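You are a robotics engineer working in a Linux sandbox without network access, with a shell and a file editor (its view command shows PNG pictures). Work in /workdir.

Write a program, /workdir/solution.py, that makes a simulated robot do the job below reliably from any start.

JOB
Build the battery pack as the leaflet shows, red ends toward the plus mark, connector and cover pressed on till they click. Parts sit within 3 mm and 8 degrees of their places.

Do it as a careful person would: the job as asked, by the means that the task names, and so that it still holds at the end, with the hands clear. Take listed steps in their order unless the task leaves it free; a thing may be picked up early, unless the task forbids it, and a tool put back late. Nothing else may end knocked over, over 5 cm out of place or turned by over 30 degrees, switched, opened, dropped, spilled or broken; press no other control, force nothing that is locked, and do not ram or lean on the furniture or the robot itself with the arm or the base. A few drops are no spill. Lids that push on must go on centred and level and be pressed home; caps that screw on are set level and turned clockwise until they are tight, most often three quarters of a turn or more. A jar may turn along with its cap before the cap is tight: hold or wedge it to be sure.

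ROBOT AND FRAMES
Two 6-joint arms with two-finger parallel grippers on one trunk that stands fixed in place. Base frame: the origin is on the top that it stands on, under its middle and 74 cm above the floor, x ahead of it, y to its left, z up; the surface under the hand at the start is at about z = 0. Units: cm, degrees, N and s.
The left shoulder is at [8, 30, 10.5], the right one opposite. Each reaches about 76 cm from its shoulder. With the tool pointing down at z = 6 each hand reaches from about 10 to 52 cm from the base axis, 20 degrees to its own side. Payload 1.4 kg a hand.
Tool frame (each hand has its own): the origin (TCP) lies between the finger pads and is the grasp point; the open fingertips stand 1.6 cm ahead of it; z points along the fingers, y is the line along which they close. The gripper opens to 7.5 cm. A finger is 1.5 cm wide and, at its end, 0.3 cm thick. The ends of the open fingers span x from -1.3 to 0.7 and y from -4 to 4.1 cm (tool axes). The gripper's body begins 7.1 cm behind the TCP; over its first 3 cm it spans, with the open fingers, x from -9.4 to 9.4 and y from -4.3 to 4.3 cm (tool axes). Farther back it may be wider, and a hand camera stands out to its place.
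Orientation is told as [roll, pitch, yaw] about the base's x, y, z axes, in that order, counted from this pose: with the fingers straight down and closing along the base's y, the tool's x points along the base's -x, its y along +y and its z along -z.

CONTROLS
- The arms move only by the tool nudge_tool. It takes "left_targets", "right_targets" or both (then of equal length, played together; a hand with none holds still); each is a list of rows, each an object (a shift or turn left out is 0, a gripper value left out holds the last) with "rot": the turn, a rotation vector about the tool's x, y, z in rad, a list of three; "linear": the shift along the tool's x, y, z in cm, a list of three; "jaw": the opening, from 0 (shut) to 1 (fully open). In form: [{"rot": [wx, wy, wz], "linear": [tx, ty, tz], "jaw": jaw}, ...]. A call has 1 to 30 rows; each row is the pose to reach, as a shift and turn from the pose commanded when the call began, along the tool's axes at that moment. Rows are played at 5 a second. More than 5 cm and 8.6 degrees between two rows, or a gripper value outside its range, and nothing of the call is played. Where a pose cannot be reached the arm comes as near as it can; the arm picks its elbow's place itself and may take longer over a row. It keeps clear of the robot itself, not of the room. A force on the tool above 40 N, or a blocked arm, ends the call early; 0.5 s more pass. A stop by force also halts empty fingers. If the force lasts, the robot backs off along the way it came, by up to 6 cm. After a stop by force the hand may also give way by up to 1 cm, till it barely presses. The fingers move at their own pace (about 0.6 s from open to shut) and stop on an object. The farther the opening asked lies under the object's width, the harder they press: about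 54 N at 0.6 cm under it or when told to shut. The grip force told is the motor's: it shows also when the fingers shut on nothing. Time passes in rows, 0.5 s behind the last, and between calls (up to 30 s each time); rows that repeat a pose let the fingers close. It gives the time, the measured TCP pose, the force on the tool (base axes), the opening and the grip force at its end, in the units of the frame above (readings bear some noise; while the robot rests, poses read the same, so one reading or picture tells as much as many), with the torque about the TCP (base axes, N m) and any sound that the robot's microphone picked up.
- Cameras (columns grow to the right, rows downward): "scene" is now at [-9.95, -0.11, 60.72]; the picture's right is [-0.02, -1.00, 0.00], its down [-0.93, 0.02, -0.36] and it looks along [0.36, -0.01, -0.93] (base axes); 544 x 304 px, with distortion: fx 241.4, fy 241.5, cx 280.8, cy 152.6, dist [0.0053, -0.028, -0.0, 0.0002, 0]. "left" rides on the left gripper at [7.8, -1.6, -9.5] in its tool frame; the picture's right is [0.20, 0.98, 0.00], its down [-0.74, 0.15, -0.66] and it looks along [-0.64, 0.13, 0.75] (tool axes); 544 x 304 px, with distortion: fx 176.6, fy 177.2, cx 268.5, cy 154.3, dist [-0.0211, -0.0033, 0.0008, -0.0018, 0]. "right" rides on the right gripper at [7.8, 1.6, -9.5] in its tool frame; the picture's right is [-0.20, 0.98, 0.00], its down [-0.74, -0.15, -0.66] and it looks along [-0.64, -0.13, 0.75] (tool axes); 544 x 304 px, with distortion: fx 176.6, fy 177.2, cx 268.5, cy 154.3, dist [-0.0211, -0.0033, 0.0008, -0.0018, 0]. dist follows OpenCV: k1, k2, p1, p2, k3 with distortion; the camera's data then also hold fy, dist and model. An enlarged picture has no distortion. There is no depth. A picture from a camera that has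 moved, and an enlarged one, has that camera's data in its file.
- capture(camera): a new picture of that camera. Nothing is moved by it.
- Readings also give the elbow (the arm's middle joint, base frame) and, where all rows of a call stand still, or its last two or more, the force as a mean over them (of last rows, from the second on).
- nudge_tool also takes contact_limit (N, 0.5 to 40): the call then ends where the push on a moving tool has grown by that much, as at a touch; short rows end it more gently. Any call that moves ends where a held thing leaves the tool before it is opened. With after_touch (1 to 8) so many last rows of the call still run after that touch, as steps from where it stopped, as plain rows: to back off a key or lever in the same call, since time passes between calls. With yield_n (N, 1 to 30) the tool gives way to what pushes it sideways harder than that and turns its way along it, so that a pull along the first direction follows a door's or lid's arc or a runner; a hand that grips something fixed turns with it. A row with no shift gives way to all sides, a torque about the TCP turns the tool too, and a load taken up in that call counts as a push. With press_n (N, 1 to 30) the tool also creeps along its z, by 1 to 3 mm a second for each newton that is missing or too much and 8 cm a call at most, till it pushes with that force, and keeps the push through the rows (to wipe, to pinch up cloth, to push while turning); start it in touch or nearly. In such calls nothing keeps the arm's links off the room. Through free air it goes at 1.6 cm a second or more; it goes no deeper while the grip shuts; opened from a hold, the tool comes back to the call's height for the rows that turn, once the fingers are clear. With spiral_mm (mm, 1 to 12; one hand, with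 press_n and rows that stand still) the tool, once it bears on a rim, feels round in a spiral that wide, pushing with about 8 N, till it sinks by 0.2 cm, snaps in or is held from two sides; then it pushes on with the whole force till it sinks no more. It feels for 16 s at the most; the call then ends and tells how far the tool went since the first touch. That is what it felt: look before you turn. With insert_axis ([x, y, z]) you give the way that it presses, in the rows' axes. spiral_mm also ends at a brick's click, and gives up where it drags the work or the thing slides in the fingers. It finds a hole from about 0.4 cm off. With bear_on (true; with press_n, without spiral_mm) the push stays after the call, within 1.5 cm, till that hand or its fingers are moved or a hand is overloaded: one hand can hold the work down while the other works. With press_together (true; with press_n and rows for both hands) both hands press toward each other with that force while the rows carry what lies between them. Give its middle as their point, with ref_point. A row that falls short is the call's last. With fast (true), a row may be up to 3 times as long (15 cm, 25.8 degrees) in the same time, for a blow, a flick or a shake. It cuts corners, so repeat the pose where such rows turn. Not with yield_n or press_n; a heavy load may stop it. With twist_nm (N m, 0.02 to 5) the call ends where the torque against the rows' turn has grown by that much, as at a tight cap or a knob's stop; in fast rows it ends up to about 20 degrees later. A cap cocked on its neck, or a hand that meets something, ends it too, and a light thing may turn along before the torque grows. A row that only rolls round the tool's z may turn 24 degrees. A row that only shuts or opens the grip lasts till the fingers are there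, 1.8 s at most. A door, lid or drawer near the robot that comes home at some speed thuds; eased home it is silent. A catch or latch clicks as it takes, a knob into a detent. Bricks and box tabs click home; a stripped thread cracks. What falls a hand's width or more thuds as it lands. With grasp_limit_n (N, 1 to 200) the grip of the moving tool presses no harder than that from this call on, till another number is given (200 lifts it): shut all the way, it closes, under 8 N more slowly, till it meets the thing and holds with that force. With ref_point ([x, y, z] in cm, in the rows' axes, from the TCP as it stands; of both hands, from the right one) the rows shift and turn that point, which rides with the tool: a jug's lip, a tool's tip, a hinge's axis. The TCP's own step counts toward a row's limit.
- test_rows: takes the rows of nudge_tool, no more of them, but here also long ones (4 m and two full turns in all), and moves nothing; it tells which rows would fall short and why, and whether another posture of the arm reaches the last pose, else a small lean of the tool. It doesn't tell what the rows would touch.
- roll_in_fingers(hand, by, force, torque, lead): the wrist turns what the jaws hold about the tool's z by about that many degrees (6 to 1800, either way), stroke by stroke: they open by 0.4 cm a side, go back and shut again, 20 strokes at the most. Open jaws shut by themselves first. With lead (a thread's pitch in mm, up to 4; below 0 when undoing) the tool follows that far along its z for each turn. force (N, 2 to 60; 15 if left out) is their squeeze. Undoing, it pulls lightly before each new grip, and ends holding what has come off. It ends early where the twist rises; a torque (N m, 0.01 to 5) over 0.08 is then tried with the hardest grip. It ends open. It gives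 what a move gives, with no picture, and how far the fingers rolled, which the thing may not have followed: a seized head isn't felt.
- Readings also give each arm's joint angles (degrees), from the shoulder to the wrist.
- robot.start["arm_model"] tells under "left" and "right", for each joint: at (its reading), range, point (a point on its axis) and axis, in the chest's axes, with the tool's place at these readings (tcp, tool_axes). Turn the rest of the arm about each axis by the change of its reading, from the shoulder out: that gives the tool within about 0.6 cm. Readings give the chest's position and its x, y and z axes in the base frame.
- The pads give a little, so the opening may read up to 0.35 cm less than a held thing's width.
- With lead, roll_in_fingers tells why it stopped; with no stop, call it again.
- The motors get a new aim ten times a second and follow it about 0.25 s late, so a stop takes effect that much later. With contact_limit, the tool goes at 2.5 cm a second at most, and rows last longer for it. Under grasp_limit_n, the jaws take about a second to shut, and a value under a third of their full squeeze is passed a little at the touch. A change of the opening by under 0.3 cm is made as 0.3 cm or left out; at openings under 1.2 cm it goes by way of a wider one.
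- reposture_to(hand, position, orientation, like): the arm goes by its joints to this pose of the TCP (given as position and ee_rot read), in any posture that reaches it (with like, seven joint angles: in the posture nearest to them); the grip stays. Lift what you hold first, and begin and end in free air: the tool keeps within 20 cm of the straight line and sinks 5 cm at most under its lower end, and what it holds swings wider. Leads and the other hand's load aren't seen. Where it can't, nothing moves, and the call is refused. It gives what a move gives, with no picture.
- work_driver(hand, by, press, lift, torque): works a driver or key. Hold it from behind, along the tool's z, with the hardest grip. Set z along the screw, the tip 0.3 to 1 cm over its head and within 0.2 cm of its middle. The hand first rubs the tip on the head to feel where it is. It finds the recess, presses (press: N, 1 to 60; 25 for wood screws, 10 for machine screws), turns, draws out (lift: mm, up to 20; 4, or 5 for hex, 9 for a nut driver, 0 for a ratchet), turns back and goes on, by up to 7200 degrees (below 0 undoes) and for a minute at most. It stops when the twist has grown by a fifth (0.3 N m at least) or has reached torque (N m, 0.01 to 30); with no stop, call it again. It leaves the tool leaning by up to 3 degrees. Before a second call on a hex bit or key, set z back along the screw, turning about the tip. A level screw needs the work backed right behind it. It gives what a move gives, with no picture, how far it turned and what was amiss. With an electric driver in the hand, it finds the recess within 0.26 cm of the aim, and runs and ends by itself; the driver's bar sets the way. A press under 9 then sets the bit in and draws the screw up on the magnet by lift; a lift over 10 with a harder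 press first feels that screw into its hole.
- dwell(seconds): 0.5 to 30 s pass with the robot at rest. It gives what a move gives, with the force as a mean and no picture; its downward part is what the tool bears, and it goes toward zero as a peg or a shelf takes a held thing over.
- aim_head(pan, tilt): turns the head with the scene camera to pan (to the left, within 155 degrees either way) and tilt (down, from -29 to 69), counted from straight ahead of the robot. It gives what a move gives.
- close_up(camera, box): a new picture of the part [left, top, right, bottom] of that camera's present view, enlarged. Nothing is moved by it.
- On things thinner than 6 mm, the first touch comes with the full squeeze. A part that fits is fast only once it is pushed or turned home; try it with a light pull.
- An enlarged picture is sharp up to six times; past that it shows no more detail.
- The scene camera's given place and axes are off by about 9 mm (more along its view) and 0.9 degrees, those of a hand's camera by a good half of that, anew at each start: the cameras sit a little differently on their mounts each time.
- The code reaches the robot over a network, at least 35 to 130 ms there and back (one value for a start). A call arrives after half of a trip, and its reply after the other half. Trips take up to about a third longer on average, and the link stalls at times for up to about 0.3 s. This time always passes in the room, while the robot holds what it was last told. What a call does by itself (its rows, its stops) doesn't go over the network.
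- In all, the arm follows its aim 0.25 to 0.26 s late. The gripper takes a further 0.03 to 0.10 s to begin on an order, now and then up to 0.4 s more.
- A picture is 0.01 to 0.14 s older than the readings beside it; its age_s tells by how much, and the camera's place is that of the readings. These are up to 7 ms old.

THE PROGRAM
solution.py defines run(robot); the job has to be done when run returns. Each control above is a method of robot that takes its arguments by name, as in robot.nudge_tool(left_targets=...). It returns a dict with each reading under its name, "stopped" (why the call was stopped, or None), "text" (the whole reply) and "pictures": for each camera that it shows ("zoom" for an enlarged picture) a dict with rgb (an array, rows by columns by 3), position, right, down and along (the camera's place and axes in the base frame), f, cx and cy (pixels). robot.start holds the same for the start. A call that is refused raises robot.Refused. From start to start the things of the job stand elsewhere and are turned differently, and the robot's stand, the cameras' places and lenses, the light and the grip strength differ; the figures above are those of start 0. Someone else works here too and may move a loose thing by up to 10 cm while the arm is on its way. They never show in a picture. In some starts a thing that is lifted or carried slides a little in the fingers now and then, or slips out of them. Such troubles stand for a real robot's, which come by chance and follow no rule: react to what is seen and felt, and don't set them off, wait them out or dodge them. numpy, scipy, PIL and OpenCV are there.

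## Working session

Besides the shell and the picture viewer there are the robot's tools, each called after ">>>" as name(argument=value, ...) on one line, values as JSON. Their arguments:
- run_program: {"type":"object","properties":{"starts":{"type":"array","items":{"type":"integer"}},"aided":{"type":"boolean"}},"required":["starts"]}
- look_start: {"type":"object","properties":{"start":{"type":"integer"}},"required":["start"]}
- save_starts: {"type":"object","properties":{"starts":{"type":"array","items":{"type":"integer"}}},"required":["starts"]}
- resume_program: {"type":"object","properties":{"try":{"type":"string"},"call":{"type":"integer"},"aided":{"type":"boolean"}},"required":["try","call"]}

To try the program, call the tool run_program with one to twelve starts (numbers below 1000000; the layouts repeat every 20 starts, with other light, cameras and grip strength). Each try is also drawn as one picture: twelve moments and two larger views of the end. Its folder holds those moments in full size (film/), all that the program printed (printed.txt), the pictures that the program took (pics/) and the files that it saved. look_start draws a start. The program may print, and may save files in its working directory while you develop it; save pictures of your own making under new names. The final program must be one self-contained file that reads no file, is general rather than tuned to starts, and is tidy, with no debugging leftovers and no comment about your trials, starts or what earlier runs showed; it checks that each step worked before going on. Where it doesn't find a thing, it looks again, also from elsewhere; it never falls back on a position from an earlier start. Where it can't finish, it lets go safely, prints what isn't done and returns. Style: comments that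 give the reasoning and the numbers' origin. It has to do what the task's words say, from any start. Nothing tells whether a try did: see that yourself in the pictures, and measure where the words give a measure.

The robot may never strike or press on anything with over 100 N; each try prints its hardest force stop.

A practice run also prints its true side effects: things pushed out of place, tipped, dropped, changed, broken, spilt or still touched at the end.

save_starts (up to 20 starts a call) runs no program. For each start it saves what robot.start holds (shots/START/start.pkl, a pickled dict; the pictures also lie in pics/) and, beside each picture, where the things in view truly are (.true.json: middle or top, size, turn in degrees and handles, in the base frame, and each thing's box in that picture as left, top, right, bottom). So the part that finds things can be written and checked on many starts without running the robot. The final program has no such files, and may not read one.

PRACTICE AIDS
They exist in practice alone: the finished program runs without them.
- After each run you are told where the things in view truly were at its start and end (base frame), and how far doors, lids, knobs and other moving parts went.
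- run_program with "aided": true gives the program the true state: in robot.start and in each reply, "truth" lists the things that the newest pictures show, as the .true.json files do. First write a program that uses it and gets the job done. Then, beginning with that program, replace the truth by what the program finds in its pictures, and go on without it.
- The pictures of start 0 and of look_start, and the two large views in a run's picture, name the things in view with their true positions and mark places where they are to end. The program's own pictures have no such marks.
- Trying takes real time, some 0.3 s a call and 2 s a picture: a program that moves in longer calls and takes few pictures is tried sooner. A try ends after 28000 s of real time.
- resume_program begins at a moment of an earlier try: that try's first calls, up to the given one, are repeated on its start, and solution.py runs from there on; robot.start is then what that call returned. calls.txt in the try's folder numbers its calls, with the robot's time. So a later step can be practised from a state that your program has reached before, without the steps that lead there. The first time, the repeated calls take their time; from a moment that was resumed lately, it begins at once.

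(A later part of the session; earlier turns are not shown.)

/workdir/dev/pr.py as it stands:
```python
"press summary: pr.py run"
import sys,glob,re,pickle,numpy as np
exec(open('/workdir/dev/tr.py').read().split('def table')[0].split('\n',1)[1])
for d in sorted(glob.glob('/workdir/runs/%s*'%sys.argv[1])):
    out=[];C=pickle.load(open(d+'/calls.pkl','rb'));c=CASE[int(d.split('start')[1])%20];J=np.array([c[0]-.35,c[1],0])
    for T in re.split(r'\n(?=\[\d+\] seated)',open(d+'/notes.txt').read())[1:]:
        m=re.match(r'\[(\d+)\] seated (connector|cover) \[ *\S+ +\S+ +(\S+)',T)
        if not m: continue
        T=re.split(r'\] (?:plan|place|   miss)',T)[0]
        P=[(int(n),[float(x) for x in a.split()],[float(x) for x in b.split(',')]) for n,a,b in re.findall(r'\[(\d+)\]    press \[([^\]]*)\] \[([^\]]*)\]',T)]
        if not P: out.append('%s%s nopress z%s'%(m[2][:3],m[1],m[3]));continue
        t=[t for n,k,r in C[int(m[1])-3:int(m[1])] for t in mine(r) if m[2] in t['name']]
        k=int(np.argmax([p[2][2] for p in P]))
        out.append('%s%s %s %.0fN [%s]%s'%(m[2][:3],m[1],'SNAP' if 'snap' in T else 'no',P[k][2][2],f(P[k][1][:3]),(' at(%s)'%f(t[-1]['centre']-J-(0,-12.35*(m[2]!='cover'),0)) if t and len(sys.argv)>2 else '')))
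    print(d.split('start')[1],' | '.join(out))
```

>>> run_program(starts=[20,24,25,27,28,29,31,33,34,37,38,39], aided=true)

```text
start 20: the program ran to its end; ended at 684 s after 462 calls; force stops 0; side effects: none; picture: runs/037_start20/film.png
truly, at the start (base frame, cm): battery cell middle [15.9, 22.5, 1.5], turned 90.0 degrees; battery cell middle [15.9, 17.9, 1.5], turned 90.0 degrees; battery cell middle [15.9, 13.3, 1.5], turned 90.0 degrees; battery cell middle [15.9, 8.7, 1.5], turned 90.0 degrees; battery cell middle [15.9, 4.1, 1.5], turned 90.0 degrees; battery cell middle [15.4, -2.8, 1.4], turned 92.0 degrees; blue contact plate middle [15.9, -16.9, 1.4], turned -90.0 degrees; white contact plate middle [15.9, -22.1, 1.4], turned -90.0 degrees; protection board middle [0.6, -16.3, 0.9], turned 78.0 degrees; battery connector middle [36.0, -4.7, 0.8], turned -18.0 degrees; battery cover middle [38.2, 11.1, 0.6], turned -87.0 degrees; lid hinge middle [28.9, 36.0, 1.4], turned 0.0 degrees; lid hinge middle [28.9, 41.0, 1.4], turned 0.0 degrees; flat battery middle [37.4, 46.0, 1.3], turned -90.0 degrees; coin cell middle [21.4, 33.0, 1.0], turned -90.0 degrees; port board middle [21.4, 38.5, 1.3], turned -90.0 degrees
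truly, at the end (base frame, cm): battery connector middle [28.3, -12.3, 2.0], turned -91.0 degrees; battery cover middle [28.3, 0.0, 2.8], turned -90.0 degrees; processor middle [21.4, 51.8, 1.0], turned 0.0 degrees; radio card middle [21.4, 45.0, 1.0], turned -90.0 degrees; speaker middle [28.9, 52.5, 1.4], turned -90.0 degrees; memory stick middle [14.6, 39.8, 1.0], turned -90.0 degrees; speaker middle [28.9, 47.3, 1.4], turned -90.0 degrees; port board middle [21.4, 38.5, 1.3], turned -90.0 degrees; lid hinge middle [28.9, 41.0, 1.4], turned 0.0 degrees; coin cell middle [21.4, 33.0, 1.0], turned -90.0 degrees; lid hinge middle [28.9, 36.0, 1.4], turned 0.0 degrees; flat battery middle [37.4, 46.0, 1.3], turned -90.0 degrees; leaflet middle [54.3, 74.0, 13.3], turned -90.0 degrees

start 24: the program ran to its end; ended at 620 s after 438 calls; force stops 0; side effects: none; picture: runs/037_start24/film.png
truly, at the start (base frame, cm): battery cell middle [25.9, 22.5, 1.5], turned 90.0 degrees; battery cell middle [25.9, 17.9, 1.5], turned 90.0 degrees; battery cell middle [25.9, 13.3, 1.5], turned 90.0 degrees; battery cell middle [25.9, 8.7, 1.5], turned 90.0 degrees; battery cell middle [25.9, 4.1, 1.5], turned 90.0 degrees; battery cell middle [26.0, -2.7, 1.4], turned 91.0 degrees; blue contact plate middle [25.9, -16.9, 1.4], turned -90.0 degrees; white contact plate middle [25.9, -6.5, 1.4], turned -90.0 degrees; white contact plate middle [25.9, -22.1, 1.4], turned -90.0 degrees; red contact plate middle [25.9, -11.7, 1.4], turned -90.0 degrees; protection board middle [30.1, -30.4, 0.9], turned -137.0 degrees; battery connector middle [43.8, -20.3, 0.8], turned 152.0 degrees; battery cover middle [47.7, 15.3, 0.6], turned -85.0 degrees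; lid hinge middle [38.9, 36.0, 1.4], turned 0.0 degrees; coin cell middle [31.4, 33.0, 1.0], turned -90.0 degrees; lid hinge middle [38.9, 41.0, 1.4], turned 0.0 degrees
truly, at the end (base frame, cm): battery cell middle [39.1, 7.1, 2.1], turned 0.0 degrees; battery connector middle [38.3, -12.3, 2.0], turned 89.0 degrees; battery cover middle [38.3, 0.0, 2.8], turned -90.0 degrees; memory stick middle [24.6, 50.0, 1.0], turned -90.0 degrees; memory stick middle [24.6, 39.8, 1.0], turned -90.0 degrees; processor middle [31.4, 51.8, 1.0], turned 0.0 degrees; radio card middle [31.4, 45.0, 1.0], turned -90.0 degrees; port board middle [31.4, 38.5, 1.3], turned -90.0 degrees; speaker middle [38.9, 52.5, 1.4], turned -90.0 degrees; speaker middle [38.9, 47.3, 1.4], turned -90.0 degrees; coin cell middle [31.4, 33.0, 1.0], turned -90.0 degrees; lid hinge middle [38.9, 41.0, 1.4], turned 0.0 degrees; lid hinge middle [38.9, 36.0, 1.4], turned 0.0 degrees; flat battery middle [47.4, 46.0, 1.3], turned -90.0 degrees

start 25: the program ran to its end; ended at 745 s after 704 calls; force stops 0; side effects: none; picture: runs/037_start25/film.png
truly, at the start (base frame, cm): battery cell middle [25.9, 27.5, 1.5], turned 90.0 degrees; battery cell middle [25.9, 22.9, 1.5], turned 90.0 degrees; battery cell middle [25.9, 18.3, 1.5], turned 90.0 degrees; battery cell middle [25.9, 13.7, 1.5], turned 90.0 degrees; battery cell middle [25.9, 9.1, 1.5], turned 90.0 degrees; battery cell middle [25.5, 4.5, 1.5], turned 90.0 degrees; blue contact plate middle [25.9, -11.9, 1.4], turned -90.0 degrees; white contact plate middle [25.9, -1.5, 1.4], turned -90.0 degrees; white contact plate middle [25.9, -17.1, 1.4], turned -90.0 degrees; red contact plate middle [25.9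, -6.7, 1.4], turned -90.0 degrees; protection board middle [42.7, -18.4, 0.9], turned 102.0 degrees; battery connector middle [35.9, -18.4, 0.8], turned -87.0 degrees; battery cover middle [47.6, 18.2, 0.6], turned -85.0 degrees; lid hinge middle [38.9, 41.0, 1.4], turned 0.0 degrees; coin cell middle [31.4, 38.0, 1.0], turned -90.0 degrees; port board middle [31.4, 43.5, 1.3], turned -90.0 degrees
truly, at the end (base frame, cm): battery cell middle [25.9, 27.5, 1.5], turned 90.0 degrees; battery cell middle [25.9, 22.9, 1.5], turned 90.0 degrees; battery cell middle [25.9, 18.3, 1.5], turned 90.0 degrees; battery cell middle [25.9, 13.7, 1.5], turned 90.0 degrees; battery cell middle [25.9, 9.1, 1.5], turned 90.0 degrees; battery cell middle [25.5, 4.5, 1.5], turned 90.0 degrees; blue contact plate middle [25.9, -11.9, 1.4], turned -90.0 degrees; white contact plate middle [25.9, -17.1, 1.4], turned -90.0 degrees; red contact plate middle [25.9, -6.7, 1.4], turned -90.0 degrees; protection board middle [40.7, 7.1, 2.7], turned 90.0 degrees; battery connector middle [35.9, -18.4, 0.8], turned -87.0 degrees; battery cover middle [47.6, 18.2, 0.6], turned -85.0 degrees; memory stick middle [24.6, 55.0, 1.0], turned -90.0 degrees; memory stick middle [24.6, 44.8, 1.0], turned -90.0 degrees; radio card middle [31.4, 50.0, 1.0], turned -90.0 degrees; processor middle [31.4, 56.8, 1.0], turned 0.0 degrees
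the fingers didn't close on the board
the fingers didn't close on the board
the board has been moved
the board has been moved
no board is to be seen
the fingers didn't close on the board
the fingers didn't close on the board
no board is to be seen
no board is to be seen
the board isn't where it was

start 27: the program ran to its end; ended at 676 s after 487 calls; force stops 0; side effects: none; picture: runs/037_start27/film.png
truly, at the start (base frame, cm): battery cell middle [25.9, 12.5, 1.5], turned 90.0 degrees; battery cell middle [25.9, 7.9, 1.5], turned 90.0 degrees; battery cell middle [25.9, 3.3, 1.5], turned 90.0 degrees; battery cell middle [25.9, -1.3, 1.5], turned 90.0 degrees; battery cell middle [25.9, -5.9, 1.5], turned 90.0 degrees; battery cell middle [25.9, -10.5, 1.5], turned 90.0 degrees; blue contact plate middle [25.9, -26.9, 1.4], turned -90.0 degrees; white contact plate middle [25.9, -16.5, 1.4], turned -90.0 degrees; white contact plate middle [25.9, -32.1, 1.4], turned -90.0 degrees; red contact plate middle [25.9, -21.7, 1.4], turned -90.0 degrees; protection board middle [40.0, -38.7, 0.9], turned 41.0 degrees; battery connector middle [17.6, -11.9, 0.8], turned -51.0 degrees; battery cover middle [46.9, 5.7, 0.6], turned -80.0 degrees; lid hinge middle [38.9, 31.0, 1.4], turned 0.0 degrees; lid hinge middle [38.9, 26.0, 1.4], turned 0.0 degrees; speaker middle [38.9, 37.3, 1.4], turned -90.0 degrees
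truly, at the end (base frame, cm): battery connector middle [38.3, -22.3, 2.0], turned -90.0 degrees; battery cover middle [38.3, -10.0, 2.8], turned -90.0 degrees; memory stick middle [24.6, 40.0, 1.0], turned -90.0 degrees; processor middle [31.4, 41.8, 1.0], turned 0.0 degrees; radio card middle [31.4, 35.0, 1.0], turned -90.0 degrees; memory stick middle [24.6, 29.8, 1.0], turned -90.0 degrees; speaker middle [38.9, 42.5, 1.4], turned -90.0 degrees; speaker middle [38.9, 37.3, 1.4], turned -90.0 degrees; port board middle [31.4, 28.5, 1.3], turned -90.0 degrees; lid hinge middle [38.9, 31.0, 1.4], turned 0.0 degrees; coin cell middle [31.4, 23.0, 1.0], turned -90.0 degrees; lid hinge middle [38.9, 26.0, 1.4], turned 0.0 degrees; flat battery middle [47.4, 36.0, 1.3], turned -90.0 degrees

start 28: the program ran to its end; ended at 674 s after 474 calls; force stops 0; side effects: none; picture: runs/037_start28/film.png
truly, at the start (base frame, cm): battery cell middle [25.9, 12.5, 1.5], turned 90.0 degrees; battery cell middle [25.9, 7.9, 1.5], turned 90.0 degrees; battery cell middle [25.9, 3.3, 1.5], turned 90.0 degrees; battery cell middle [25.9, -1.3, 1.5], turned 90.0 degrees; battery cell middle [25.9, -5.9, 1.5], turned 90.0 degrees; battery cell middle [25.9, -10.5, 1.5], turned 90.0 degrees; blue contact plate middle [25.9, -26.9, 1.4], turned -90.0 degrees; white contact plate middle [25.9, -16.5, 1.4], turned -90.0 degrees; white contact plate middle [25.9, -32.1, 1.4], turned -90.0 degrees; red contact plate middle [25.9, -21.7, 1.4], turned -90.0 degrees; protection board middle [31.6, -39.7, 0.9], turned 166.0 degrees; battery connector middle [51.6, -22.3, 0.8], turned -7.0 degrees; battery cover middle [48.0, -5.2, 0.6], turned 82.0 degrees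; lid hinge middle [38.9, 31.0, 1.4], turned 0.0 degrees; lid hinge middle [38.9, 26.0, 1.4], turned 0.0 degrees; speaker middle [38.9, 37.3, 1.4], turned -90.0 degrees
truly, at the end (base frame, cm): battery connector middle [38.3, -22.3, 2.0], turned 90.0 degrees; battery cover middle [38.3, -10.0, 2.8], turned -90.0 degrees; memory stick middle [24.6, 40.0, 1.0], turned -90.0 degrees; processor middle [31.4, 41.8, 1.0], turned 0.0 degrees; radio card middle [31.4, 35.0, 1.0], turned -90.0 degrees; memory stick middle [24.6, 29.8, 1.0], turned -90.0 degrees; speaker middle [38.9, 42.5, 1.4], turned -90.0 degrees; speaker middle [38.9, 37.3, 1.4], turned -90.0 degrees; port board middle [31.4, 28.5, 1.3], turned -90.0 degrees; lid hinge middle [38.9, 31.0, 1.4], turned 0.0 degrees; coin cell middle [31.4, 23.0, 1.0], turned -90.0 degrees; lid hinge middle [38.9, 26.0, 1.4], turned 0.0 degrees; flat battery middle [47.4, 36.0, 1.3], turned -90.0 degrees

start 29: the program ran to its end; ended at 837 s after 636 calls; force stops 0; side effects: none; picture: runs/037_start29/film.png
truly, at the start (base frame, cm): battery cell middle [25.9, 22.5, 1.5], turned 90.0 degrees; battery cell middle [25.9, 17.9, 1.5], turned 90.0 degrees; battery cell middle [25.9, 13.3, 1.5], turned 90.0 degrees; battery cell middle [25.9, 8.7, 1.5], turned 90.0 degrees; battery cell middle [25.9, 4.1, 1.5], turned 90.0 degrees; battery cell middle [26.1, -2.3, 1.4], turned 95.0 degrees; blue contact plate middle [25.9, -16.9, 1.4], turned -90.0 degrees; white contact plate middle [25.9, -6.5, 1.4], turned -90.0 degrees; white contact plate middle [25.9, -22.1, 1.4], turned -90.0 degrees; red contact plate middle [25.9, -11.7, 1.4], turned -90.0 degrees; protection board middle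 [31.4, -34.9, 0.9], turned -164.0 degrees; battery connector middle [22.3, -29.6, 0.8], turned 121.0 degrees; battery cover middle [48.5, 12.8, 0.6], turned -85.0 degrees; lid hinge middle [38.9, 36.0, 1.4], turned 0.0 degrees; coin cell middle [31.4, 33.0, 1.0], turned -90.0 degrees; lid hinge middle [38.9, 41.0, 1.4], turned 0.0 degrees
truly, at the end (base frame, cm): battery connector middle [38.3, -12.3, 2.0], turned 90.0 degrees; battery cover middle [38.3, 0.0, 2.8], turned -90.0 degrees; memory stick middle [24.6, 50.0, 1.0], turned -90.0 degrees; memory stick middle [24.6, 39.8, 1.0], turned -90.0 degrees; processor middle [31.4, 51.8, 1.0], turned 0.0 degrees; radio card middle [31.4, 45.0, 1.0], turned -90.0 degrees; port board middle [31.4, 38.5, 1.3], turned -90.0 degrees; speaker middle [38.9, 52.5, 1.4], turned -90.0 degrees; speaker middle [38.9, 47.3, 1.4], turned -90.0 degrees; coin cell middle [31.4, 33.0, 1.0], turned -90.0 degrees; lid hinge middle [38.9, 41.0, 1.4], turned 0.0 degrees; lid hinge middle [38.9, 36.0, 1.4], turned 0.0 degrees; flat battery middle [47.4, 46.0, 1.3], turned -90.0 degrees
the white plate doesn't go into its seat

start 31: the program ran to its end; ended at 713 s after 494 calls; force stops 0; side effects: none; picture: runs/037_start31/film.png
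truly, at the start (base frame, cm): battery cell middle [20.9, 22.5, 1.5], turned 90.0 degrees; battery cell middle [20.9, 17.9, 1.5], turned 90.0 degrees; battery cell middle [20.9, 13.3, 1.5], turned 90.0 degrees; battery cell middle [20.9, 8.7, 1.5], turned 90.0 degrees; battery cell middle [20.9, 4.1, 1.5], turned 90.0 degrees; battery cell middle [20.9, -0.5, 1.5], turned 90.0 degrees; blue contact plate middle [20.9, -16.9, 1.4], turned -90.0 degrees; white contact plate middle [20.9, -6.5, 1.4], turned -90.0 degrees; white contact plate middle [20.9, -22.1, 1.4], turned -90.0 degrees; red contact plate middle [20.9, -11.7, 1.4], turned -90.0 degrees; protection board middle [36.1, -25.2, 0.9], turned -128.0 degrees; battery connector middle [27.6, -33.5, 0.8], turned -140.0 degrees; battery cover middle [42.9, 9.9, 0.6], turned -93.0 degrees; lid hinge middle [33.9, 36.0, 1.4], turned 0.0 degrees; lid hinge middle [33.9, 41.0, 1.4], turned 0.0 degrees; coin cell middle [26.4, 33.0, 1.0], turned -90.0 degrees
truly, at the end (base frame, cm): battery connector middle [33.3, -12.3, 2.0], turned -90.0 degrees; battery cover middle [33.3, 0.0, 2.8], turned -90.0 degrees; memory stick middle [19.6, 50.0, 1.0], turned -90.0 degrees; processor middle [26.4, 51.8, 1.0], turned 0.0 degrees; radio card middle [26.4, 45.0, 1.0], turned -90.0 degrees; memory stick middle [19.6, 39.8, 1.0], turned -90.0 degrees; port board middle [26.4, 38.5, 1.3], turned -90.0 degrees; speaker middle [33.9, 52.5, 1.4], turned -90.0 degrees; speaker middle [33.9, 47.3, 1.4], turned -90.0 degrees; lid hinge middle [33.9, 41.0, 1.4], turned 0.0 degrees; coin cell middle [26.4, 33.0, 1.0], turned -90.0 degrees; lid hinge middle [33.9, 36.0, 1.4], turned 0.0 degrees; flat battery middle [42.4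, 46.0, 1.3], turned -90.0 degrees

start 33: the program ran to its end; ended at 722 s after 481 calls; force stops 0; side effects: none; picture: runs/037_start33/film.png
truly, at the start (base frame, cm): battery cell middle [25.9, 27.5, 1.5], turned 90.0 degrees; battery cell middle [25.9, 22.9, 1.5], turned 90.0 degrees; battery cell middle [25.9, 18.3, 1.5], turned 90.0 degrees; battery cell middle [25.9, 13.7, 1.5], turned 90.0 degrees; battery cell middle [25.9, 9.1, 1.5], turned 90.0 degrees; battery cell middle [25.6, 2.6, 1.4], turned 86.0 degrees; blue contact plate middle [25.9, -11.9, 1.4], turned -90.0 degrees; white contact plate middle [25.9, -1.5, 1.4], turned -90.0 degrees; white contact plate middle [25.9, -17.1, 1.4], turned -90.0 degrees; red contact plate middle [25.9, -6.7, 1.4], turned -90.0 degrees; protection board middle [36.4, -21.8, 0.9], turned -100.0 degrees; battery connector middle [26.9, -28.6, 0.8], turned 124.0 degrees; battery cover middle [48.3, 15.2, 0.6], turned -89.0 degrees; lid hinge middle [38.9, 41.0, 1.4], turned 0.0 degrees; coin cell middle [31.4, 38.0, 1.0], turned -90.0 degrees; port board middle [31.4, 43.5, 1.3], turned -90.0 degrees
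truly, at the end (base frame, cm): battery cell middle [39.0, 4.9, 2.1], turned 0.0 degrees; battery cell middle [36.8, 12.0, 2.1], turned 180.0 degrees; battery connector middle [38.3, -7.3, 2.0], turned -90.0 degrees; battery cover middle [38.3, 5.0, 2.8], turned -90.0 degrees; memory stick middle [24.6, 55.0, 1.0], turned -90.0 degrees; memory stick middle [24.6, 44.8, 1.0], turned -90.0 degrees; radio card middle [31.4, 50.0, 1.0], turned -90.0 degrees; processor middle [31.4, 56.8, 1.0], turned 0.0 degrees; port board middle [31.4, 43.5, 1.3], turned -90.0 degrees; coin cell middle [31.4, 38.0, 1.0], turned -90.0 degrees; speaker middle [38.9, 52.3, 1.4], turned -90.0 degrees; lid hinge middle [38.9, 46.0, 1.4], turned 0.0 degrees; speaker middle [38.9, 57.5, 1.4], turned -90.0 degrees; lid hinge middle [38.9, 41.0, 1.4], turned 0.0 degrees; flat battery middle [47.4, 51.0, 1.3], turned -90.0 degrees
the fingers didn't close on the connector

start 34: the program ran to its end; ended at 663 s after 506 calls; force stops 0; side effects: none; picture: runs/037_start34/film.png
truly, at the start (base frame, cm): battery cell middle [20.9, 17.5, 1.5], turned 90.0 degrees; battery cell middle [20.9, 12.9, 1.5], turned 90.0 degrees; battery cell middle [20.9, 8.3, 1.5], turned 90.0 degrees; battery cell middle [20.9, 3.7, 1.5], turned 90.0 degrees; battery cell middle [20.9, -0.9, 1.5], turned 90.0 degrees; battery cell middle [20.9, -5.5, 1.5], turned 90.0 degrees; blue contact plate middle [20.9, -21.9, 1.4], turned -90.0 degrees; white contact plate middle [20.9, -11.5, 1.4], turned -90.0 degrees; white contact plate middle [20.9, -27.1, 1.4], turned -90.0 degrees; red contact plate middle [20.9, -16.7, 1.4], turned -90.0 degrees; protection board middle [23.0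, -37.6, 0.9], turned 90.0 degrees; battery connector middle [33.6, -24.5, 0.8], turned 101.0 degrees; battery cover middle [41.2, 12.6, 0.6], turned -90.0 degrees; lid hinge middle [33.9, 31.0, 1.4], turned 0.0 degrees; lid hinge middle [33.9, 36.0, 1.4], turned 0.0 degrees; flat battery middle [42.4, 41.0, 1.3], turned -90.0 degrees
truly, at the end (base frame, cm): battery connector middle [33.3, -17.3, 2.0], turned 90.0 degrees; battery cover middle [33.3, -5.0, 2.8], turned -90.0 degrees; memory stick middle [19.6, 45.0, 1.0], turned -90.0 degrees; processor middle [26.4, 46.8, 1.0], turned 0.0 degrees; radio card middle [26.4, 40.0, 1.0], turned -90.0 degrees; memory stick middle [19.6, 34.8, 1.0], turned -90.0 degrees; speaker middle [33.9, 47.5, 1.4], turned -90.0 degrees; speaker middle [33.9, 42.3, 1.4], turned -90.0 degrees; port board middle [26.4, 33.5, 1.3], turned -90.0 degrees; lid hinge middle [33.9, 36.0, 1.4], turned 0.0 degrees; coin cell middle [26.4, 28.0, 1.0], turned -90.0 degrees; lid hinge middle [33.9, 31.0, 1.4], turned 0.0 degrees; flat battery middle [42.4, 41.0, 1.3], turned -90.0 degrees

start 37: the program ran to its end; ended at 824 s after 614 calls; force stops 0; side effects: none; picture: runs/037_start37/film.png
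truly, at the start (base frame, cm): battery cell middle [25.9, 22.5, 1.5], turned 90.0 degrees; battery cell middle [25.9, 17.9, 1.5], turned 90.0 degrees; battery cell middle [25.9, 13.3, 1.5], turned 90.0 degrees; battery cell middle [25.9, 8.7, 1.5], turned 90.0 degrees; battery cell middle [25.8, 4.1, 1.5], turned 90.0 degrees; battery cell middle [26.3, -2.8, 1.4], turned 92.0 degrees; blue contact plate middle [25.9, -16.9, 1.4], turned -90.0 degrees; white contact plate middle [25.9, -6.5, 1.4], turned -90.0 degrees; white contact plate middle [25.9, -22.1, 1.4], turned -90.0 degrees; red contact plate middle [25.9, -11.7, 1.4], turned -90.0 degrees; protection board middle [43.9, -25.7, 0.9], turned -87.0 degrees; battery connector middle [34.0, -18.7, 0.8], turned -13.0 degrees; battery cover middle [48.5, 13.1, 0.6], turned -88.0 degrees; lid hinge middle [38.9, 36.0, 1.4], turned 0.0 degrees; coin cell middle [31.4, 33.0, 1.0], turned -90.0 degrees; lid hinge middle [38.9, 41.0, 1.4], turned 0.0 degrees
truly, at the end (base frame, cm): battery connector middle [38.3, -12.3, 2.0], turned -91.0 degrees; battery cover middle [38.3, 0.0, 2.8], turned -90.0 degrees; memory stick middle [24.6, 50.0, 1.0], turned -90.0 degrees; processor middle [31.4, 51.8, 1.0], turned 0.0 degrees; memory stick middle [24.6, 39.8, 1.0], turned -90.0 degrees; radio card middle [31.4, 45.0, 1.0], turned -90.0 degrees; port board middle [31.4, 38.5, 1.3], turned -90.0 degrees; speaker middle [38.9, 52.5, 1.4], turned -90.0 degrees; speaker middle [38.9, 47.3, 1.4], turned -90.0 degrees; coin cell middle [31.4, 33.0, 1.0], turned -90.0 degrees; lid hinge middle [38.9, 41.0, 1.4], turned 0.0 degrees; lid hinge middle [38.9, 36.0, 1.4], turned 0.0 degrees; flat battery middle [47.4,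 46.0, 1.3], turned -90.0 degrees
the blue plate doesn't go into its seat

start 38: the program ran to its end; ended at 657 s after 449 calls; force stops 0; side effects: none; picture: runs/037_start38/film.png
truly, at the start (base frame, cm): battery cell middle [25.9, 32.5, 1.5], turned 90.0 degrees; battery cell middle [25.9, 27.9, 1.5], turned 90.0 degrees; battery cell middle [26.4, 23.3, 1.5], turned 90.0 degrees; battery cell middle [25.9, 18.7, 1.5], turned 90.0 degrees; battery cell middle [25.9, 14.1, 1.5], turned 90.0 degrees; battery cell middle [26.0, 6.6, 1.4], turned 91.0 degrees; blue contact plate middle [25.9, -6.9, 1.4], turned -90.0 degrees; white contact plate middle [25.9, -12.1, 1.4], turned -90.0 degrees; red contact plate middle [25.9, -1.7, 1.4], turned -90.0 degrees; protection board middle [28.6, -22.6, 0.9], turned -45.0 degrees; battery connector middle [18.2, -0.1, 0.8], turned 27.0 degrees; battery cover middle [46.3, 22.9, 0.6], turned -73.0 degrees; coin cell middle [31.4, 43.0, 1.0], turned -90.0 degrees; lid hinge middle [38.9, 46.0, 1.4], turned 0.0 degrees; port board middle [31.4, 48.5, 1.3], turned -90.0 degrees; lid hinge middle [38.9, 51.0, 1.4], turned 0.0 degrees
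truly, at the end (base frame, cm): battery cell middle [39.1, 10.0, 2.1], turned 0.0 degrees; battery cell middle [39.1, 17.1, 2.1], turned 180.0 degrees; battery cell middle [36.7, 17.0, 2.1], turned 180.0 degrees; battery connector middle [38.3, -2.3, 2.0], turned -90.0 degrees; battery cover middle [38.3, 10.0, 2.8], turned -90.0 degrees; memory stick middle [24.6, 49.8, 1.0], turned -90.0 degrees; memory stick middle [24.6, 60.0, 1.0], turned -90.0 degrees; port board middle [31.4, 48.5, 1.3], turned -90.0 degrees; radio card middle [31.4, 55.0, 1.0], turned -90.0 degrees; coin cell middle [31.4, 43.0, 1.0], turned -90.0 degrees; processor middle [31.4, 61.8, 1.0], turned 0.0 degrees; lid hinge middle [38.9, 51.0, 1.4], turned 0.0 degrees; lid hinge middle [38.9, 46.0, 1.4], turned 0.0 degrees; speaker middle [38.9, 57.3, 1.4], turned -90.0 degrees; speaker middle [38.9, 62.5, 1.4], turned -90.0 degrees; flat battery middle [47.4, 56.0, 1.3], turned -90.0 degrees

start 39: the program ran to its end; ended at 722 s after 536 calls; force stops 0; side effects: none; picture: runs/037_start39/film.png
truly, at the start (base frame, cm): battery cell middle [20.9, 17.5, 1.5], turned 90.0 degrees; battery cell middle [20.9, 12.9, 1.5], turned 90.0 degrees; battery cell middle [20.9, 8.3, 1.5], turned 90.0 degrees; battery cell middle [20.9, 3.7, 1.5], turned 90.0 degrees; battery cell middle [20.9, -0.9, 1.5], turned 90.0 degrees; battery cell middle [20.9, -5.5, 1.5], turned 90.0 degrees; blue contact plate middle [20.9, -21.9, 1.4], turned -90.0 degrees; white contact plate middle [20.9, -11.5, 1.4], turned -90.0 degrees; white contact plate middle [20.9, -27.1, 1.4], turned -90.0 degrees; red contact plate middle [20.9, -16.7, 1.4], turned -90.0 degrees; protection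 board middle [1.8, -13.0, 0.9], turned -32.0 degrees; battery connector middle [38.5, -33.7, 0.8], turned 22.0 degrees; battery cover middle [43.4, 17.9, 0.7], turned -94.0 degrees; lid hinge middle [33.9, 31.0, 1.4], turned 0.0 degrees; lid hinge middle [33.9, 36.0, 1.4], turned 0.0 degrees; flat battery middle [42.4, 41.0, 1.3], turned -90.0 degrees
truly, at the end (base frame, cm): battery connector middle [33.3, -17.3, 2.0], turned 90.0 degrees; battery cover middle [33.3, -5.0, 2.8], turned -90.0 degrees; memory stick middle [19.6, 45.0, 1.0], turned -90.0 degrees; processor middle [26.4, 46.8, 1.0], turned 0.0 degrees; radio card middle [26.4, 40.0, 1.0], turned -90.0 degrees; memory stick middle [19.6, 34.8, 1.0], turned -90.0 degrees; speaker middle [33.9, 47.5, 1.4], turned -90.0 degrees; speaker middle [33.9, 42.3, 1.4], turned -90.0 degrees; port board middle [26.4, 33.5, 1.3], turned -90.0 degrees; lid hinge middle [33.9, 36.0, 1.4], turned 0.0 degrees; coin cell middle [26.4, 28.0, 1.0], turned -90.0 degrees; lid hinge middle [33.9, 31.0, 1.4], turned 0.0 degrees; flat battery middle [42.4, 41.0, 1.3], turned -90.0 degrees
the board doesn't go into its seat
```

```bash
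cd /workdir; python3 dev/pr.py 037 | sed 's/ \[[^]]*\]//g' | tr '\n' ';'; echo; python3 dev/tr.py 037 2>&1 | cut -c1-200; grep -h "   touch" runs/037*/notes.txt | awk '{printf "%s ",$3}'; echo; python3 dev/ev.py 037 | cut -c1-200
```

```text
20 con410 SNAP 17N | cov448 SNAP 17N;24 con387 SNAP 15N | cov424 SNAP 14N;25 ;27 con429 SNAP 15N | cov467 SNAP 17N;28 con404 SNAP 15N | cov461 SNAP 14N;29 con563 SNAP 18N | cov622 SNAP 13N;31 con417 nopress z0.01 | cov460 nopress z0.69 | cov478 SNAP 18N;33 con430 SNAP 15N | cov467 SNAP 17N;34 con455 SNAP 16N | cov492 SNAP 15N;37 con560 SNAP 16N | cov598 SNAP 17N;38 con389 SNAP 21N | cov435 SNAP 17N;39 con482 SNAP 16N | cov521 SNAP 16N;
== 037_start20 ['end t=573']
335 l cell    mv0.3 q0.52,0.85 snd0.03 held[+0.4 -0.1 +0.1 -1.0]>[+0.4 -0.1 +0.1 -1.0] qj x0 left end[-12.3 +2.4 +0.6]t-1 seen z 
== 037_start24 ['end t=506']
129 r white p mv0.1 q0.58,0.54 snd-0.09 held[-0.5 -0.0 +0.1 +1.0]>[-0.4 +0.1 +0.0 +1.0] qj0.70 x2 left0.11 end[+0.0 +0.0 +0.0]t0 seen z0.05 
== 037_start25 ['end t=689']
 56 r board   mv0.0 q0.62,0.69 snd-0.08 held[-0.2 +0.3 +0.1 +1.0]>[+0.8 +0.1 +0.7 +6.0] qj0.76 x8 left1.2,0.1,0.97,0.98,-0.09 end[+0.1 -0.6 +0.5]t5 seen z-0.41 ['SLID', "TROUBLE the fingers didn't clo
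189 l board   mv2.9 q0.69 snd held[]>[] qj x0 left end[+0.1 -0.6 +0.5]t5 seen z ["TROUBLE the fingers didn't close on the board"]
242 r board   mv2.6 q1.0 snd held[]>[] qj x0 left end[+0.1 -0.6 +0.5]t5 seen z ['TROUBLE the board has been moved']
284 r board   mv2.7 q0.78 snd held[]>[] qj x0 left end[+0.1 -0.6 +0.5]t5 seen z ['TROUBLE the board has been moved', 'TROUBLE no board is to be seen']
403 l board   mv2.9 q0.76 snd held[]>[] qj x0 left end[+0.1 -0.6 +0.5]t5 seen z ["TROUBLE the fingers didn't close on the board"]
452 l board   mv2.9 q0.69,0.20 snd held[-1.6 +0.1 +1.7 +5.0]>[-2.0 +0.2 -0.8 +5.0] qj0.71 x4 left-0.28,-0.06 end[+0.1 +2.1 +0.6]t5 seen z0.43 ['stopped in row 3 (left hand): the held thing left the to
697 l board   mv4.4 q0.1 snd held[]>[] qj x0 left end[+0.1 +2.1 +0.6]t5 seen z ["TROUBLE the board isn't where it was"]
== 037_start27 ['end t=556']
== 037_start28 ['end t=546']
414 r cover   mv0.3 q1.0,0.94 snd held[-0.1 -0.0 +0.1 +0.0]>[-0.1 -0.0 +0.1 +0.0] qj x0 left end[+31.9 +2.8 +0.0]t0 seen z 
== 037_start29 ['end t=695']
111 l white p mv0.1 q0.65,0.53 snd0.21 held[-0.1 +0.1 -0.2 +1.0]>[+0.3 +0.1 -0.7 +1.0] qj0.70 x13 left0.8,1.44,0.76,1.44,1.44,1.43,0.71,1.42,1.35,1.44,0.71,1.4 end[+0.8 +16.3 -1.2]t0 seen z ['SLID', "
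== 037_start31 ['end t=555']
== 037_start33 ['end t=587']
139 r white p mv0.0 q0.59,0.51 snd-0.16 held[+0.0 +0.0 +0.2 +1.0]>[-0.2 +0.0 +0.7 +7.0] qj0.78 x2 left-0.37 end[-0.1 +0.0 +0.0]t0 seen z0.04 ['SLID']
357 r connect mv0.1 q0.87 snd-0.14 held[]>[] qj x0 left end[-19.2 -22.1 -1.2]t0 seen z ["TROUBLE the fingers didn't close on the connector"]
383 r connect mv0.2 q0.98,0.96 snd-0.06 held[-0.4 +0.2 +0.1 +0.0]>[-0.4 +0.2 +0.1 +0.0] qj x0 left end[+0.8 -36.4 +0.0]t0 seen z 
== 037_start34 ['end t=552']
== 037_start37 ['end t=650']
 86 r blue pl mv0.0 q0.76,0.40 snd0.13 held[+0.0 +0.0 -0.1 +2.0]>[-0.5 -0.1 +0.4 +5.0] qj0.76 x13 left0.72,0.6,0.63,0.69,0.66,0.63,0.66,0.63,0.62,0.65,0.64,0.58 end[+8.5 -14.8 -1.2]t0 seen z ['SLID', 
== 037_start38 ['end t=543']
== 037_start39 ['end t=588']
 59 l board   mv0.1 q0.57,0.77 snd0.59 held[+0.1 +0.2 -0.6 +1.0]>[-0.2 +0.1 +0.0 +5.0] qj0.66 x8 left0.42,0.52,0.48,0.43 end[-22.1 +1.4 -1.2]t0 seen z-1.22 ['SLID', "TROUBLE the board doesn't go into 
0.13 -0.08 0.14 0.03 0.15 0.29 0.14 -0.02 -0.5 -0.06 0.27 0.05 0.13 0.09 -0.01 0.03 -0.05 0.08 0.18 0.02 0.09 -0.05 0.07 -0.01 
037_start20 462 356 moved battery cell to [27.9 20.7  0.9] tilt 90
037_start24 438 
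037_start25 704 492 ['stopped in row 3 (left hand): the held thing left the tool; the commanded pose is now the measured one']
037_start27 487 
037_start28 474 436 moved battery cover to [16.2 -8.   0.6] tilt 0
037_start29 636 286 moved white contact plate to [38.7 19.9  0.9] tilt 0
037_start31 494 
037_start33 481 374 moved battery connector to [ 19.  -29.5   0.8] tilt 0; 404 moved battery connector to [18.3  6.9  0.8] tilt 0
037_start34 506 138 moved protection board to [35.7 -5.1  2.1] tilt 0
037_start37 614 243 moved blue contact plate to [46.4 -4.1  0.9] tilt 0
037_start38 449 
037_start39 536 165 moved protection board to [13.5 -3.6  0.9] tilt 0
```

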